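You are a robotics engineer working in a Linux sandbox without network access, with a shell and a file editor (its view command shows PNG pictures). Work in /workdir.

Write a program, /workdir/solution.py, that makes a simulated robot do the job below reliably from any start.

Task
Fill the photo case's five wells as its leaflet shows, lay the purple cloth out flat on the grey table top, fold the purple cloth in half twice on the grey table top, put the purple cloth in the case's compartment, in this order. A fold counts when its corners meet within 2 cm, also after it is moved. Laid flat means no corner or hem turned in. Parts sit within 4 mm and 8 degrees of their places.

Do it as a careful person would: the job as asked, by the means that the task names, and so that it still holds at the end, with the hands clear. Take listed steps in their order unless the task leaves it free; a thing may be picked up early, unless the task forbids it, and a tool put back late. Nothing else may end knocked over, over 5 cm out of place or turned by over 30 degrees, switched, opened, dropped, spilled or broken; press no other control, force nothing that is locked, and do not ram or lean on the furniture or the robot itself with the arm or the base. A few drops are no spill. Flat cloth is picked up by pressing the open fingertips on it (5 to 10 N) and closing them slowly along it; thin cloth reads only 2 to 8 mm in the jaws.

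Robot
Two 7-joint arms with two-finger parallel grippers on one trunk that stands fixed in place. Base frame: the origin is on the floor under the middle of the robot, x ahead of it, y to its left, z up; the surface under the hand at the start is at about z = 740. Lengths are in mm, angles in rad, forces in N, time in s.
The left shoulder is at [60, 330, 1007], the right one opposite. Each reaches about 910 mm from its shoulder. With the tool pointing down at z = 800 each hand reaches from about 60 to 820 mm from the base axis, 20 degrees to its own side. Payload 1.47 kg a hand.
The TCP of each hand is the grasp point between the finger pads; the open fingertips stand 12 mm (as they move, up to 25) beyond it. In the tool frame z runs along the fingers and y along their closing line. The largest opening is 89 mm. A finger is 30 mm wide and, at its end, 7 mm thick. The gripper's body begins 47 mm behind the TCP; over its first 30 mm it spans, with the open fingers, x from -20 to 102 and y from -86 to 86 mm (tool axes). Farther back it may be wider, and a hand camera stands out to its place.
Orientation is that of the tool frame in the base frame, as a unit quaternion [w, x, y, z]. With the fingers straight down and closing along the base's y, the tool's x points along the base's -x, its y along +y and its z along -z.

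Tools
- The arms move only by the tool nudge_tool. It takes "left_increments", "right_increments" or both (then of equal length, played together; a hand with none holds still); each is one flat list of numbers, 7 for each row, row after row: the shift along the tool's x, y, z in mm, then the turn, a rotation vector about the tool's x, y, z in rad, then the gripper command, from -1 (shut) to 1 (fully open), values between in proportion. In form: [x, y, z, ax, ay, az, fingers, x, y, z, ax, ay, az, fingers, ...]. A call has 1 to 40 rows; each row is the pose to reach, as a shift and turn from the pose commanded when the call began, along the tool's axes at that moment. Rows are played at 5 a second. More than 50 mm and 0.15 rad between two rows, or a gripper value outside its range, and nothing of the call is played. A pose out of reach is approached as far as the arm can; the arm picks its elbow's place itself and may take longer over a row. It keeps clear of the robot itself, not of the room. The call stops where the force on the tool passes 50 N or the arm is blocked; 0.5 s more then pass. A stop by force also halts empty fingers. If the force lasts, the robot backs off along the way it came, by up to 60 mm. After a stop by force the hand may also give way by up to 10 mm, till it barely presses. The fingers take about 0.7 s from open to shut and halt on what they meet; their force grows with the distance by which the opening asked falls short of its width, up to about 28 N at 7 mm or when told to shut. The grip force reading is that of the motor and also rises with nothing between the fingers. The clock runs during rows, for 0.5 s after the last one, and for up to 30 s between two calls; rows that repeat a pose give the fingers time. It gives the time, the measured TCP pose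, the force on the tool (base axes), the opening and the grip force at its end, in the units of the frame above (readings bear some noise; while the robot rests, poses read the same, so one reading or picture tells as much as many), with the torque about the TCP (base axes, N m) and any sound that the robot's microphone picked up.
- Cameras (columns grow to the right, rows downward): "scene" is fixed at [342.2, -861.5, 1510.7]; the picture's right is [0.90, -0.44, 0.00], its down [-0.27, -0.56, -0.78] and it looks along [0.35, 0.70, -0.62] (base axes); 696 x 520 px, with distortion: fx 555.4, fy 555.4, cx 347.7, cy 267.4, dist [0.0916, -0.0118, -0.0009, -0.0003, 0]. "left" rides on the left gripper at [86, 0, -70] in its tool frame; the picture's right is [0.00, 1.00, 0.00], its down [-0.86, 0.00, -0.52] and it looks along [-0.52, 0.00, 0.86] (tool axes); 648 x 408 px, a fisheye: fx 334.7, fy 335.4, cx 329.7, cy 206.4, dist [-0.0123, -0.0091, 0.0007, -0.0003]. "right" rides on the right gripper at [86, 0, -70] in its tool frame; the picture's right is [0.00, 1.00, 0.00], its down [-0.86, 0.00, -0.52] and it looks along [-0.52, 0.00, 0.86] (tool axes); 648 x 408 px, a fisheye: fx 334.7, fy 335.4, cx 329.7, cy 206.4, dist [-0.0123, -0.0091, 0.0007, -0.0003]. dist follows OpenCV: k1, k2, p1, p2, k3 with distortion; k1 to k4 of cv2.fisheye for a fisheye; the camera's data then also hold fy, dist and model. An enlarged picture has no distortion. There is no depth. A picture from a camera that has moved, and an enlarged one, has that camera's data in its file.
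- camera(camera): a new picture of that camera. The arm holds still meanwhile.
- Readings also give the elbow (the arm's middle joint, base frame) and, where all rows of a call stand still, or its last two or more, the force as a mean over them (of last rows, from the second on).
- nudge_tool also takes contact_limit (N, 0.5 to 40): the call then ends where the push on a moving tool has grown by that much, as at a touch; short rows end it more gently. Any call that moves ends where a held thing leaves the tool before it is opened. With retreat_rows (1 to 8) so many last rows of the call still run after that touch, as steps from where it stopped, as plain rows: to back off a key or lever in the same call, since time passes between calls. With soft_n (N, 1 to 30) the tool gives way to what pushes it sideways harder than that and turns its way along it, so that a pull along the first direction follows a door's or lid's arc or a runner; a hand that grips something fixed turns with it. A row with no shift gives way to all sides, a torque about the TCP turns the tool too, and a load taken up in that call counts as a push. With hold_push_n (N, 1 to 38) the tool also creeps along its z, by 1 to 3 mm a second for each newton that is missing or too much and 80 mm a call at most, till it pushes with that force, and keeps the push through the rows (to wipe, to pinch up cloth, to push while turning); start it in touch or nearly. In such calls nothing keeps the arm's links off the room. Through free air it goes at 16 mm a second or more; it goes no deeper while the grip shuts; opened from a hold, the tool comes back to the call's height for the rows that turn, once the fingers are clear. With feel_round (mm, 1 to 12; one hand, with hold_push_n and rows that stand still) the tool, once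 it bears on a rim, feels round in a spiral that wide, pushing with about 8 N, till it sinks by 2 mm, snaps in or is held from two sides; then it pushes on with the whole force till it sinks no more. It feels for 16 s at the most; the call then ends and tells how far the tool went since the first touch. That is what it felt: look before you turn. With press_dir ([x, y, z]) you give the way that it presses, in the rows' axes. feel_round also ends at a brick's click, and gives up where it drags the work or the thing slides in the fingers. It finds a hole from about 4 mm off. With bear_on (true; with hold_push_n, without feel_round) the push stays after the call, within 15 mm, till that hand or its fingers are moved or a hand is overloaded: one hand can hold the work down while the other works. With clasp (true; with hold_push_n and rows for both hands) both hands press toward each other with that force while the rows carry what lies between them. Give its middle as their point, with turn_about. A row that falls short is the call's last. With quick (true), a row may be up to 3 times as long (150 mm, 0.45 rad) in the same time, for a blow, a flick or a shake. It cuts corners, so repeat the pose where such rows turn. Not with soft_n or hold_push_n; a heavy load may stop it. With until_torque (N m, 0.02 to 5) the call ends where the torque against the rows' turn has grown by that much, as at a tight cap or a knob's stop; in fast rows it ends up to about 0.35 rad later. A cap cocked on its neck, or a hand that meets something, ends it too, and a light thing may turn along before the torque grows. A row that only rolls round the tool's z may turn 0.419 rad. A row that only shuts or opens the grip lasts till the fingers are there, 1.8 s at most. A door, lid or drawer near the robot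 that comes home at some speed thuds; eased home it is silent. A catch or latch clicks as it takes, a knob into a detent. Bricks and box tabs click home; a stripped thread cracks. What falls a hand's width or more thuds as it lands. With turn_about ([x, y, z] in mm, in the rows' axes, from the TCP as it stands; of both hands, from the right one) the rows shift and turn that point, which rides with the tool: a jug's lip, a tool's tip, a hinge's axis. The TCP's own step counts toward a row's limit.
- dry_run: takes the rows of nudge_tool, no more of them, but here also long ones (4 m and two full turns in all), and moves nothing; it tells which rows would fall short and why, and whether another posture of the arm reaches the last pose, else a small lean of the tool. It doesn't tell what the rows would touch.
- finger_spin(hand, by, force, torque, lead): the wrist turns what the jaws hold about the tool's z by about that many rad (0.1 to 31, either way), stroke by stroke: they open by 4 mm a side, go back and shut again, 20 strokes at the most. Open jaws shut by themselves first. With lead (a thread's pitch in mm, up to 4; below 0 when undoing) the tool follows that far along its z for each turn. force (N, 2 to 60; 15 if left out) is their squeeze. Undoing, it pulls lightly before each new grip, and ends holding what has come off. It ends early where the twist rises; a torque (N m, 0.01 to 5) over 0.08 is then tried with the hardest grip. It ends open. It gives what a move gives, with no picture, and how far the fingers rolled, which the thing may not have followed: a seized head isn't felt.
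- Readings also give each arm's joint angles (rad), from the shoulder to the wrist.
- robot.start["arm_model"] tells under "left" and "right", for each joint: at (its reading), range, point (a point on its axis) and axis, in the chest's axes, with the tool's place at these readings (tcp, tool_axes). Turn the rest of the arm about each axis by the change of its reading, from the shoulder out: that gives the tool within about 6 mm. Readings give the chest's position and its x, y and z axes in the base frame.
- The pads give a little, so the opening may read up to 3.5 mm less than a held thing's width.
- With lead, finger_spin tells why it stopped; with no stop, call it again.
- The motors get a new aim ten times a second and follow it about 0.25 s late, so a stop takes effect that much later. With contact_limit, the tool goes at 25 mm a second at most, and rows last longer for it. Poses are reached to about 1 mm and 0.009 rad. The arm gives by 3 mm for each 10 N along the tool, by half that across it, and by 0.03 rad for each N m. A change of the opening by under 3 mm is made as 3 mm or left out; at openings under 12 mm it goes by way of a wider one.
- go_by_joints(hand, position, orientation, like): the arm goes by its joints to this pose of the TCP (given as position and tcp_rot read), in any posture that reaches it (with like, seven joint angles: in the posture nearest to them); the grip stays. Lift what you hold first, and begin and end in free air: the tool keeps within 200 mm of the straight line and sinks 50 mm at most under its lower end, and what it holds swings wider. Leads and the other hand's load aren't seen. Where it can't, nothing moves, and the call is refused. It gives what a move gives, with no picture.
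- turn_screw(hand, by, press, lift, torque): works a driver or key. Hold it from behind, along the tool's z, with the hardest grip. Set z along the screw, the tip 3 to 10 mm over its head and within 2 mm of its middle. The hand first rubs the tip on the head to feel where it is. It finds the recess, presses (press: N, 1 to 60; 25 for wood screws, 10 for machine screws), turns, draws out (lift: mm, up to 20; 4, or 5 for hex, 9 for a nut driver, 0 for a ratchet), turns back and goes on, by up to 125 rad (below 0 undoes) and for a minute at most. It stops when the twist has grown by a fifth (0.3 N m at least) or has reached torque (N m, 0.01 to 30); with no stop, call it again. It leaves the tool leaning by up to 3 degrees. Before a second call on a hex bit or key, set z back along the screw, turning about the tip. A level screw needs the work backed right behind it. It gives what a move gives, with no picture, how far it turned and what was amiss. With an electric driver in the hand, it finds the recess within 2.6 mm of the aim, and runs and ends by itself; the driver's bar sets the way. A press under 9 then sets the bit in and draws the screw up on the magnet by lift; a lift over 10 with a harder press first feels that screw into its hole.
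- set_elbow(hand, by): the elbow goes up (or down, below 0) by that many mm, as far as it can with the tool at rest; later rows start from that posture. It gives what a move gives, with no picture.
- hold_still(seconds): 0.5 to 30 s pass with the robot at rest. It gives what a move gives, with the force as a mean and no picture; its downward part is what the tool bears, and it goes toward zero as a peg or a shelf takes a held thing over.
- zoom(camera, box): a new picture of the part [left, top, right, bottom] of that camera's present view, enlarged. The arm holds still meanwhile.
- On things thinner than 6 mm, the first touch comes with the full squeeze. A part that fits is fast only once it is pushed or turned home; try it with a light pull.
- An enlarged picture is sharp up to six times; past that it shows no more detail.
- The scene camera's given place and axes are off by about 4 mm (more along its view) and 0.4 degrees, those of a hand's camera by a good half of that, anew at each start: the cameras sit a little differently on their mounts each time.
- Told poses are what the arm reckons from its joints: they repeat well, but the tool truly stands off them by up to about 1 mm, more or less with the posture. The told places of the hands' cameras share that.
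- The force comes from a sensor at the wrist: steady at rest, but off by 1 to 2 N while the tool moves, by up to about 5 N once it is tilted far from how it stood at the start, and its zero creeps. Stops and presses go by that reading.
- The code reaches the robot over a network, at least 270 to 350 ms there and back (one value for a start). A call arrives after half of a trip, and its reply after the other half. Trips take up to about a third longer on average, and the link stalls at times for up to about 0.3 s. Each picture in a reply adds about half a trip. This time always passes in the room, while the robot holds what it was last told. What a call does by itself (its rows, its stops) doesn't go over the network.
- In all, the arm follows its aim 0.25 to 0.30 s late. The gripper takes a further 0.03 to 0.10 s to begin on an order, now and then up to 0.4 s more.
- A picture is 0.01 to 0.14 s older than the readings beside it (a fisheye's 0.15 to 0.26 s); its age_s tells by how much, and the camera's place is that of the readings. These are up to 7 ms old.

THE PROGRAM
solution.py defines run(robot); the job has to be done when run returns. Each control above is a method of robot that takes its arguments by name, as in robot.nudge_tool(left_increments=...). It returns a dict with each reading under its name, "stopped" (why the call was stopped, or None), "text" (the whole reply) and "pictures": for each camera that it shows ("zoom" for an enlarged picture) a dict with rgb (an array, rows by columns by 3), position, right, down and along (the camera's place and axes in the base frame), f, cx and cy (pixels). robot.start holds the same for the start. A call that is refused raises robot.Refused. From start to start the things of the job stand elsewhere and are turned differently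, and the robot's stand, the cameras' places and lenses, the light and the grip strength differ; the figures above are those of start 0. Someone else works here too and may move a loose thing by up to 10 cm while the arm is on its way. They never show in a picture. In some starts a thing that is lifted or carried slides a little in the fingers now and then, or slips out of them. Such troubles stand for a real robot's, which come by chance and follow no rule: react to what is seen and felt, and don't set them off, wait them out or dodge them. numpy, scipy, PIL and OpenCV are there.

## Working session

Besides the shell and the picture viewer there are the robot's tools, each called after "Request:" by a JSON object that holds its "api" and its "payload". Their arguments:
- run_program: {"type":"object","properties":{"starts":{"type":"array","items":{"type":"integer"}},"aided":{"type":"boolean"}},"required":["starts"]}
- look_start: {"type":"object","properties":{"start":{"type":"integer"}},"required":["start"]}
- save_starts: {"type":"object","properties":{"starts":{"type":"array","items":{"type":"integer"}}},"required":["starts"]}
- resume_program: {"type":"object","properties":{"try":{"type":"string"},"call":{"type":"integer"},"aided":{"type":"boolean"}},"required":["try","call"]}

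Start 0 reads:
t: 0.0
left_position: [430.6, 170.8, 1006.0]
left_tcp_rot: [0.0, -0.002, 1.0, 0.0]
left_ft_force: [0.0, 0.0, 0.0]
left_moment: [0.0, 0.0, 0.0]
left_width: 88.8
left_grasp_force: 0.0
left_joint angles: [0.681, -0.253, -0.25, 2.183, -0.066, 1.204, -2.677]
left_elbow: [49.2, 355.2, 1302.9]
right_position: [498.0, -270.8, 983.8]
right_tcp_rot: [0.001, -0.001, 1.0, 0.0]
right_ft_force: [0.0, 0.0, 0.0]
right_moment: [0.0, 0.0, 0.0]
right_width: 88.8
right_grasp_force: 0.0
right_joint angles: [1.449, -0.321, -1.197, 2.096, -0.323, 1.185, -2.749]
right_elbow: [99.9, -410.0, 1291.0]
chest position: [-0.0, 0.1, 1007.1]
chest axes: [[1.0, 0.0004, 0.0], [-0.0004, 1.0, 0.0], [0.0, 0.0, 1.0]]
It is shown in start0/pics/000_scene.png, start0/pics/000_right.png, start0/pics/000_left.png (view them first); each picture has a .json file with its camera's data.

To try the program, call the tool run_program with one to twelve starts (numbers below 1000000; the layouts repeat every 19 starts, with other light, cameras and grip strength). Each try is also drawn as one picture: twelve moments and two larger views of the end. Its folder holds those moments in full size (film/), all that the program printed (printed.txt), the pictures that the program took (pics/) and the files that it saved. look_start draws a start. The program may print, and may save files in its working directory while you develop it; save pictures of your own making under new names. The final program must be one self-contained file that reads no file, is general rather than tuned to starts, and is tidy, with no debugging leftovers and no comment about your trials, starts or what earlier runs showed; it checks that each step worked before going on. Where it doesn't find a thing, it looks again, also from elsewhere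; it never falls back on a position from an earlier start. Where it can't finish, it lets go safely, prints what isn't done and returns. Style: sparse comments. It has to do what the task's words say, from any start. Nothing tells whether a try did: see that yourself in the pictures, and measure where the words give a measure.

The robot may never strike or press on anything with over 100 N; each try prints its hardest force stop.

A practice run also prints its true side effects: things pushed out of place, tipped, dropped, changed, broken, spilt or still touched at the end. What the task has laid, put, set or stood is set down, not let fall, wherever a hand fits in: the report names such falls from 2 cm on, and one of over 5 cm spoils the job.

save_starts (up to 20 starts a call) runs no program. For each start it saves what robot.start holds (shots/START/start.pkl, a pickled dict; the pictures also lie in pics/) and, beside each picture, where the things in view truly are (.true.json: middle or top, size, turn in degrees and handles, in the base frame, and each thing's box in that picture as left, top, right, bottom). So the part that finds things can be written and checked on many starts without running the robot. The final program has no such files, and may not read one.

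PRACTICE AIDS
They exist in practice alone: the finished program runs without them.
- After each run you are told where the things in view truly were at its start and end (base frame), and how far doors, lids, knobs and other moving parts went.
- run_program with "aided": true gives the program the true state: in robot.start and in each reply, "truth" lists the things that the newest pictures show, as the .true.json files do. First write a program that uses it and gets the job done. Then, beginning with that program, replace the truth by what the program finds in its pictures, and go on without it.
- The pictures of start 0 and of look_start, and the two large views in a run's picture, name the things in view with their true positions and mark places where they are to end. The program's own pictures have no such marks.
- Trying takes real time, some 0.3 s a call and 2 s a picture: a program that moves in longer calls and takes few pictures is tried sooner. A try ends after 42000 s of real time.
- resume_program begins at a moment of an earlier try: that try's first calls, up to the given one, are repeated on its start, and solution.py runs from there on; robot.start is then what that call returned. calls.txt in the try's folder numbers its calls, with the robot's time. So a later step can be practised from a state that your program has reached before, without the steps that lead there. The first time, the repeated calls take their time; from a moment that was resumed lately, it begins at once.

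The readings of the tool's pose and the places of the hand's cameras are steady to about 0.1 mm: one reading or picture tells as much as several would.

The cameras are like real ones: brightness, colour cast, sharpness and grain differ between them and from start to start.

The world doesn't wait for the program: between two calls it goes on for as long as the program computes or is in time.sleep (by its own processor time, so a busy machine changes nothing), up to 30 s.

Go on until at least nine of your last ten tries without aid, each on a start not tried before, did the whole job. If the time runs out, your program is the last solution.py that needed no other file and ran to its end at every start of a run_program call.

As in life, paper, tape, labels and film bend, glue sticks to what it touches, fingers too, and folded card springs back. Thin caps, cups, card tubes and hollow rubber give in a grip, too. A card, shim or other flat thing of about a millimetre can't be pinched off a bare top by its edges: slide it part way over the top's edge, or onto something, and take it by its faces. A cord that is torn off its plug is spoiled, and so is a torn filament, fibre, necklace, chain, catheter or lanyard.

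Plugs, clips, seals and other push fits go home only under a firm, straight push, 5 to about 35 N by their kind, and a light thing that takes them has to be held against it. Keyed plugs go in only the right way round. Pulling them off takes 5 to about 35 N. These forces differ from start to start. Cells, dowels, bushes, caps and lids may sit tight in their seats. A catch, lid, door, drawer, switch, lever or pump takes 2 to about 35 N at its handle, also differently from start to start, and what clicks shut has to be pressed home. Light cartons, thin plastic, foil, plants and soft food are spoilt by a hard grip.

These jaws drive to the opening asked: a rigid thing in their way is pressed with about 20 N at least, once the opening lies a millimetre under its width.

```bash
cd /workdir; ls -laR . | head -50; cat start0/pics/*.json; nproc; free -g; python3 -c "import cv2,scipy,numpy;print(cv2.__version__,scipy.__version__,numpy.__version__)"
```

```text
.:
total 16
drwxr-xr-x  4 agent agent 4096 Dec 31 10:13 .
drwxr-xr-x 22 root  root  4096 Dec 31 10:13 ..
drwxr-xr-x  2 agent agent 4096 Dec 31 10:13 pics
drwxr-xr-x  3 agent agent 4096 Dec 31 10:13 start0

./pics:
total 8
drwxr-xr-x 2 agent agent 4096 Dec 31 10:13 .
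drwxr-xr-x 4 agent agent 4096 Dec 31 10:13 ..

./start0:
total 12
drwxr-xr-x 3 agent agent 4096 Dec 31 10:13 .
drwxr-xr-x 4 agent agent 4096 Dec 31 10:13 ..
drwxr-xr-x 2 agent agent 4096 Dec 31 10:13 pics

./start0/pics:
total 1224
drwxr-xr-x 2 agent agent   4096 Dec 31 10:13 .
drwxr-xr-x 3 agent agent   4096 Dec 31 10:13 ..
-rw-r--r-- 1 agent agent    272 Jan  1  1970 000_left.json
-rw-r--r-- 1 agent agent 398262 Jan  1  1970 000_left.png
-rw-r--r-- 1 agent agent    272 Jan  1  1970 000_right.json
-rw-r--r-- 1 agent agent 346535 Jan  1  1970 000_right.png
-rw-r--r-- 1 agent agent    277 Jan  1  1970 000_scene.json
-rw-r--r-- 1 agent agent 482196 Jan  1  1970 000_scene.png
{"position": [344.5, 171.0, 1076.8], "right": [-0.0031, 1.0, -0.0003], "down": [0.8562, 0.0028, 0.5166], "along": [0.5166, 0.0014, -0.8562], "f": 334.7, "cx": 329.7, "cy": 206.4, "fy": 335.4, "dist": [-0.0123, -0.0091, 0.0007, -0.0003], "model": "fisheye", "age_s": 0.227}{"position": [412.6, -269.9, 1054.5], "right": [-0.0012, 1.0, 0.0001], "down": [0.8559, 0.0009, 0.5173], "along": [0.5173, 0.0007, -0.8559], "f": 334.7, "cx": 329.7, "cy": 206.4, "fy": 335.4, "dist": [-0.0123, -0.0091, 0.0007, -0.0003], "model": "fisheye", "age_s": 0.204}{"position": [342.2, -861.5, 1510.7], "right": [0.8962, -0.4436, 0.0], "down": [-0.2749, -0.5553, -0.7849], "along": [0.3482, 0.7034, -0.6196], "f": 555.4, "cx": 347.7, "cy": 267.4, "fy": 555.4, "dist": [0.0916, -0.0118, -0.0009, -0.0003, 0], "model": "radial", "age_s": 0.106}2
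               total        used        free      shared  buff/cache   available
Mem:               3           0           3           0           0           3
Swap:              0           0           0
4.12.0 1.16.1 2.3.5
```

View /workdir/start0/pics/000_scene.png

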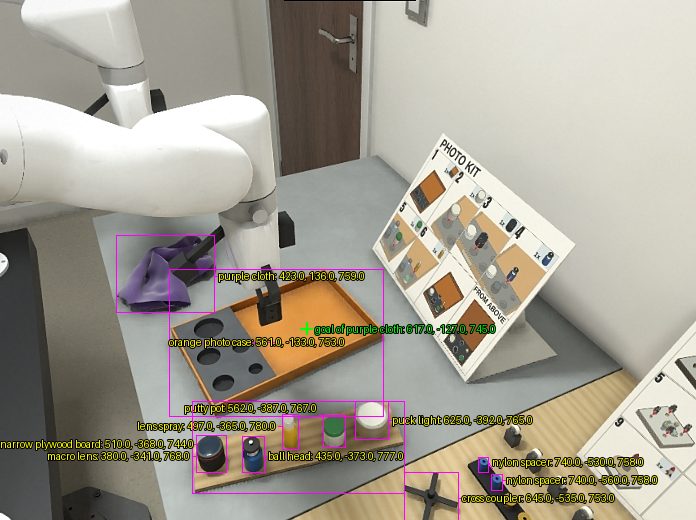

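View /workdir/start0/pics/000_right.png

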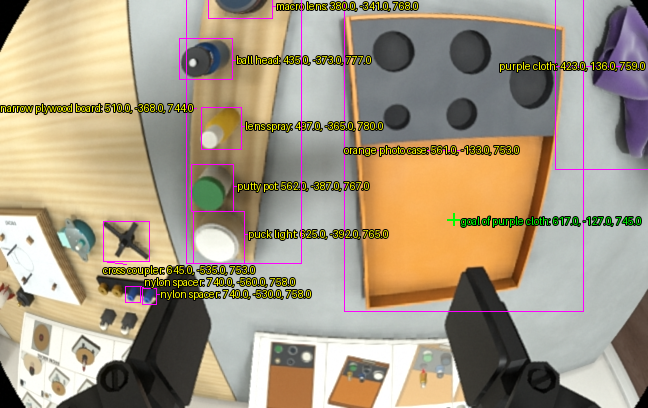

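View /workdir/start0/pics/000_left.png

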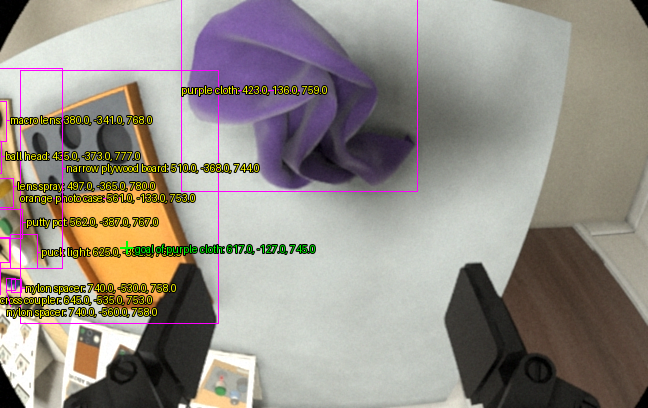

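Request:
{"api": "save_starts", "payload": {"starts": [0,1,2,3,4,5,6,7,8,9,10,11,12,13,14,15,16,17,18,19]}}

```text
shots/0: start.pkl, pics/000_scene.true.json, pics/000_right.true.json, pics/000_left.true.json
shots/1: start.pkl, pics/000_scene.true.json, pics/000_right.true.json, pics/000_left.true.json
shots/2: start.pkl, pics/000_scene.true.json, pics/000_right.true.json, pics/000_left.true.json
shots/3: start.pkl, pics/000_scene.true.json, pics/000_right.true.json, pics/000_left.true.json
shots/4: start.pkl, pics/000_scene.true.json, pics/000_right.true.json, pics/000_left.true.json
shots/5: start.pkl, pics/000_scene.true.json, pics/000_right.true.json, pics/000_left.true.json
shots/6: start.pkl, pics/000_scene.true.json, pics/000_right.true.json, pics/000_left.true.json
shots/7: start.pkl, pics/000_scene.true.json, pics/000_right.true.json, pics/000_left.true.json
shots/8: start.pkl, pics/000_scene.true.json, pics/000_right.true.json, pics/000_left.true.json
shots/9: start.pkl, pics/000_scene.true.json, pics/000_right.true.json, pics/000_left.true.json
shots/10: start.pkl, pics/000_scene.true.json, pics/000_right.true.json, pics/000_left.true.json
shots/11: start.pkl, pics/000_scene.true.json, pics/000_right.true.json, pics/000_left.true.json
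shots/12: start.pkl, pics/000_scene.true.json, pics/000_right.true.json, pics/000_left.true.json
shots/13: start.pkl, pics/000_scene.true.json, pics/000_right.true.json, pics/000_left.true.json
shots/14: start.pkl, pics/000_scene.true.json, pics/000_right.true.json, pics/000_left.true.json
shots/15: start.pkl, pics/000_scene.true.json, pics/000_right.true.json, pics/000_left.true.json
shots/16: start.pkl, pics/000_scene.true.json, pics/000_right.true.json, pics/000_left.true.json
shots/17: start.pkl, pics/000_scene.true.json, pics/000_right.true.json, pics/000_left.true.json
shots/18: start.pkl, pics/000_scene.true.json, pics/000_right.true.json, pics/000_left.true.json
shots/19: start.pkl, pics/000_scene.true.json, pics/000_right.true.json, pics/000_left.true.json
```

```bash
cd /workdir; ls shots/0/pics; cat shots/0/pics/000_scene.true.json; echo; python3 -c "
import pickle
d=pickle.load(open('shots/0/start.pkl','rb'))
for k,v in d.items():
    if k!='pictures': print(k,':',v)
for c,p in d['pictures'].items():
    print(c,{k:(v if k!='rgb' else v.shape) for k,v in p.items()})
"; pip list 2>/dev/null
```

```text
000_left.json
000_left.png
000_left.true.json
000_right.json
000_right.png
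000_right.true.json
000_scene.json
000_scene.png
000_scene.true.json
{"time_s": 0.0, "things": [{"name": "orange photo case", "centre": [561.0, -133.0, 753.0], "size": [216.0, 336.0, 26.0], "yaw": -84.0, "tilt": 0, "foot_top_z": [740.0, 766.0], "box": [169, 269, 383, 416]}, {"name": "puck light", "centre": [625.0, -392.0, 765.0], "size": [52.0, 52.0, 33.0], "yaw": -102.0, "tilt": 0, "foot_top_z": [749.0, 782.0], "box": [355, 401, 388, 439]}, {"name": "macro lens", "centre": [380.0, -341.0, 768.0], "size": [38.0, 38.0, 38.0], "yaw": -102.0, "tilt": 0, "foot_top_z": [749.0, 787.0], "box": [196, 435, 226, 472]}, {"name": "ball head", "centre": [435.0, -373.0, 777.0], "size": [29.0, 29.0, 56.0], "yaw": 132.0, "tilt": 0, "foot_top_z": [749.0, 805.0], "box": [242, 436, 264, 472]}, {"name": "putty pot", "centre": [562.0, -387.0, 767.0], "size": [34.0, 34.0, 36.0], "yaw": -48.0, "tilt": 0, "foot_top_z": [749.0, 785.0], "box": [323, 415, 345, 447]}, {"name": "lens spray", "centre": [497.0, -365.0, 780.0], "size": [22.0, 22.0, 62.0], "yaw": -102.0, "tilt": 0, "foot_top_z": [749.0, 811.0], "box": [282, 414, 298, 449]}, {"name": "purple cloth", "centre": [423.0, 136.0, 759.0], "corners": [[307.0, 122.0, 741.0], [407.0, 27.0, 750.0], [515.0, 192.0, 741.0], [469.0, 263.0, 741.0]], "top_z": 803.0, "own_corners": [[456.0, 253.0, 741.0], [487.0, 131.0, 741.0], [344.0, 104.0, 741.0], [334.0, 107.0, 741.0]], "lies_open": 0.25, "box": [116, 235, 214, 312]}, {"name": "grey table top", "top": [699.0, -10.0, 740.0], "size": [910.0, 787.0], "yaw": 90.0}, {"name": "case's compartment", "top": [617.0, -127.0, 745.0], "size": [208.0, 216.0], "yaw": -84.0}, {"name": "narrow plywood board", "centre": [510.0, -368.0, 744.0], "size": [80.0, 320.0, 9.0], "yaw": -102.0, "tilt": 0, "foot_top_z": [740.0,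 749.0], "box": [192, 401, 404, 493]}, {"name": "cross coupler", "centre": [645.0, -535.0, 753.0], "size": [77.0, 77.0, 26.0], "yaw": -45.0, "tilt": 0, "foot_top_z": [740.0, 765.0], "box": [404, 472, 458, 524]}, {"name": "nylon spacer", "centre": [740.0, -530.0, 758.0], "size": [12.0, 12.0, 20.0], "yaw": -90.0, "tilt": 0, "foot_top_z": [748.0, 767.0], "box": [478, 457, 488, 472]}, {"name": "nylon spacer", "centre": [740.0, -560.0, 758.0], "size": [12.0, 12.0, 20.0], "yaw": -90.0, "tilt": 0, "foot_top_z": [748.0, 767.0], "box": [491, 474, 502, 490]}]}
stopped : None
text : t: 0.0
left_position: [430.6, 170.8, 1006.0]
left_tcp_rot: [0.0, -0.002, 1.0, 0.0]
left_ft_force: [0.0, 0.0, 0.0]
left_moment: [0.0, 0.0, 0.0]
left_width: 88.8
left_grasp_force: 0.0
left_joint angles: [0.681, -0.253, -0.25, 2.183, -0.066, 1.204, -2.677]
left_elbow: [49.2, 355.2, 1302.9]
right_position: [498.0, -270.8, 983.8]
right_tcp_rot: [0.001, -0.001, 1.0, 0.0]
right_ft_force: [0.0, 0.0, 0.0]
right_moment: [0.0, 0.0, 0.0]
right_width: 88.8
right_grasp_force: 0.0
right_joint angles: [1.449, -0.321, -1.197, 2.096, -0.323, 1.185, -2.749]
right_elbow: [99.9, -410.0, 1291.0]
chest position: [-0.0, 0.1, 1007.1]
chest axes: [[1.0, 0.0004, 0.0], [-0.0004, 1.0, 0.0], [0.0, 0.0, 1.0]]
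t : 0.0
left_position : [430.6, 170.8, 1006.0]
left_tcp_rot : [0.0, -0.002, 1.0, 0.0]
left_ft_force : [0.0, 0.0, 0.0]
left_moment : [0.0, 0.0, 0.0]
left_width : 88.8
left_grasp_force : 0.0
left_joint angles : [0.681, -0.253, -0.25, 2.183, -0.066, 1.204, -2.677]
left_elbow : [49.2, 355.2, 1302.9]
right_position : [498.0, -270.8, 983.8]
right_tcp_rot : [0.001, -0.001, 1.0, 0.0]
right_ft_force : [0.0, 0.0, 0.0]
right_moment : [0.0, 0.0, 0.0]
right_width : 88.8
right_grasp_force : 0.0
right_joint angles : [1.449, -0.321, -1.197, 2.096, -0.323, 1.185, -2.749]
right_elbow : [99.9, -410.0, 1291.0]
chest position : [-0.0, 0.1, 1007.1]
chest axes : [[1.0, 0.0004, 0.0], [-0.0004, 1.0, 0.0], [0.0, 0.0, 1.0]]
arm_model : {'left': {'at': [0.6805, -0.25342, -0.24906, 2.18411, -0.0658, 1.20358, -2.67664], 'range': [[-3.05433, 3.05433], [-2.02458, 2.05949], [-3.05433, 3.05433], [-0.05236, 3.15905], [-3.05433, 3.05433], [-1.65806, 3.10669], [-3.05433, 3.05433]], 'point': [[60.0, 330.0, 0.0], [60.0, 330.0, 0.0], [2.9, 376.2, 283.6], [49.3, 355.3, 296.4], [362.5, 204.7, 245.8], [362.5, 204.7, 245.8], [430.6, 170.7, 148.9]], 'axis': [[0.0, 0.0, -1.0], [0.6292, 0.7773, 0.0], [0.1949, -0.1578, -0.968], [0.4243, 0.9034, -0.0618], [-0.8353, 0.4169, 0.3584], [0.4464, 0.8949, -0.0005], [-0.0004, 0.0008, 1.0]], 'slides': [False, False, False, False, False, False, False], 'tcp': [430.6, 170.6, -0.9], 'tool_axes': [[-1.0, -0.0023, -0.0004], [-0.0023, 1.0, -0.0008], [0.0004, -0.0008, -1.0]]}, 'right': {'at': [1.44775, -0.32044, -1.19764, 2.09562, -0.32254, 1.18438, -2.74907], 'range': [[-3.05433, 3.05433], [-2.02458, 2.05949], [-3.05433, 3.05433], [-0.05236, 3.15905], [-3.05433, 3.05433], [-1.65806, 3.10669], [-3.05433, 3.05433]], 'point': [[60.0, -330.0, 0.0], [60.0, -330.0, 0.0], [48.7, -421.6, 278.1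], [99.4, -409.6, 284.1], [427.5, -300.1, 223.4], [427.5, -300.1, 223.4], [497.8, -271.0, 126.5]], 'axis': [[0.0, 0.0, 1.0], [-0.9924, 0.1227, 0.0], [-0.0387, -0.3126, 0.9491], [-0.2533, 0.9219, 0.2933], [0.8559, 0.3548, -0.3761], [-0.3831, 0.9237, -0.0004], [0.0009, -0.0001, -1.0]], 'slides': [False, False, False, False, False, False, False], 'tcp': [497.9, -271.0, -23.3], 'tool_axes': [[-1.0, -0.0005, -0.0009], [-0.0005, 1.0, -0.0001], [0.0009, -0.0001, -1.0]]}}
scene {'position': array([ 342.2, -861.5, 1510.7]), 'right': array([ 0.8962, -0.4436,  0.    ]), 'down': array([-0.2749, -0.5553, -0.7849]), 'along': array([ 0.3482,  0.7034, -0.6196]), 'f': 555.4, 'cx': 347.7, 'cy': 267.4, 'fy': 555.4, 'dist': array([ 0.0916, -0.0118, -0.0009, -0.0003,  0.    ]), 'model': 'radial', 'age_s': 0.106, 'rgb': (520, 696, 3)}
right {'position': array([ 412.6, -269.9, 1054.5]), 'right': array([-1.2e-03,  1.0e+00,  1.0e-04]), 'down': array([0.8559, 0.0009, 0.5173]), 'along': array([ 5.173e-01,  7.000e-04, -8.559e-01]), 'f': 334.7, 'cx': 329.7, 'cy': 206.4, 'fy': 335.4, 'dist': array([-0.0123, -0.0091,  0.0007, -0.0003]), 'model': 'fisheye', 'age_s': 0.204, 'rgb': (408, 648, 3)}
left {'position': array([ 344.5,  171. , 1076.8]), 'right': array([-3.1e-03,  1.0e+00, -3.0e-04]), 'down': array([0.8562, 0.0028, 0.5166]), 'along': array([ 0.5166,  0.0014, -0.8562]), 'f': 334.7, 'cx': 329.7, 'cy': 206.4, 'fy': 335.4, 'dist': array([-0.0123, -0.0091,  0.0007, -0.0003]), 'model': 'fisheye', 'age_s': 0.227, 'rgb': (408, 648, 3)}
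```

```bash
cd /workdir; mkdir -p v; python3 -c "
import pickle,cv2,numpy as np
for g in range(4):
    ims=[]
    for s in range(g*6,min(g*6+6,20)):
        d=pickle.load(open(f'shots/{s}/start.pkl','rb'))
        im=d['pictures']['scene']['rgb'][:,:,::-1].copy()
        cv2.putText(im,str(s),(10,30),0,1,(0,0,255),2)
        ims.append(im)
    while len(ims)<6: ims.append(np.zeros_like(ims[0]))
    cv2.imwrite(f'v/sc{g}.png',np.vstack([np.hstack(ims[:3]),np.hstack(ims[3:])]))
"
```

```text
(no output)
```

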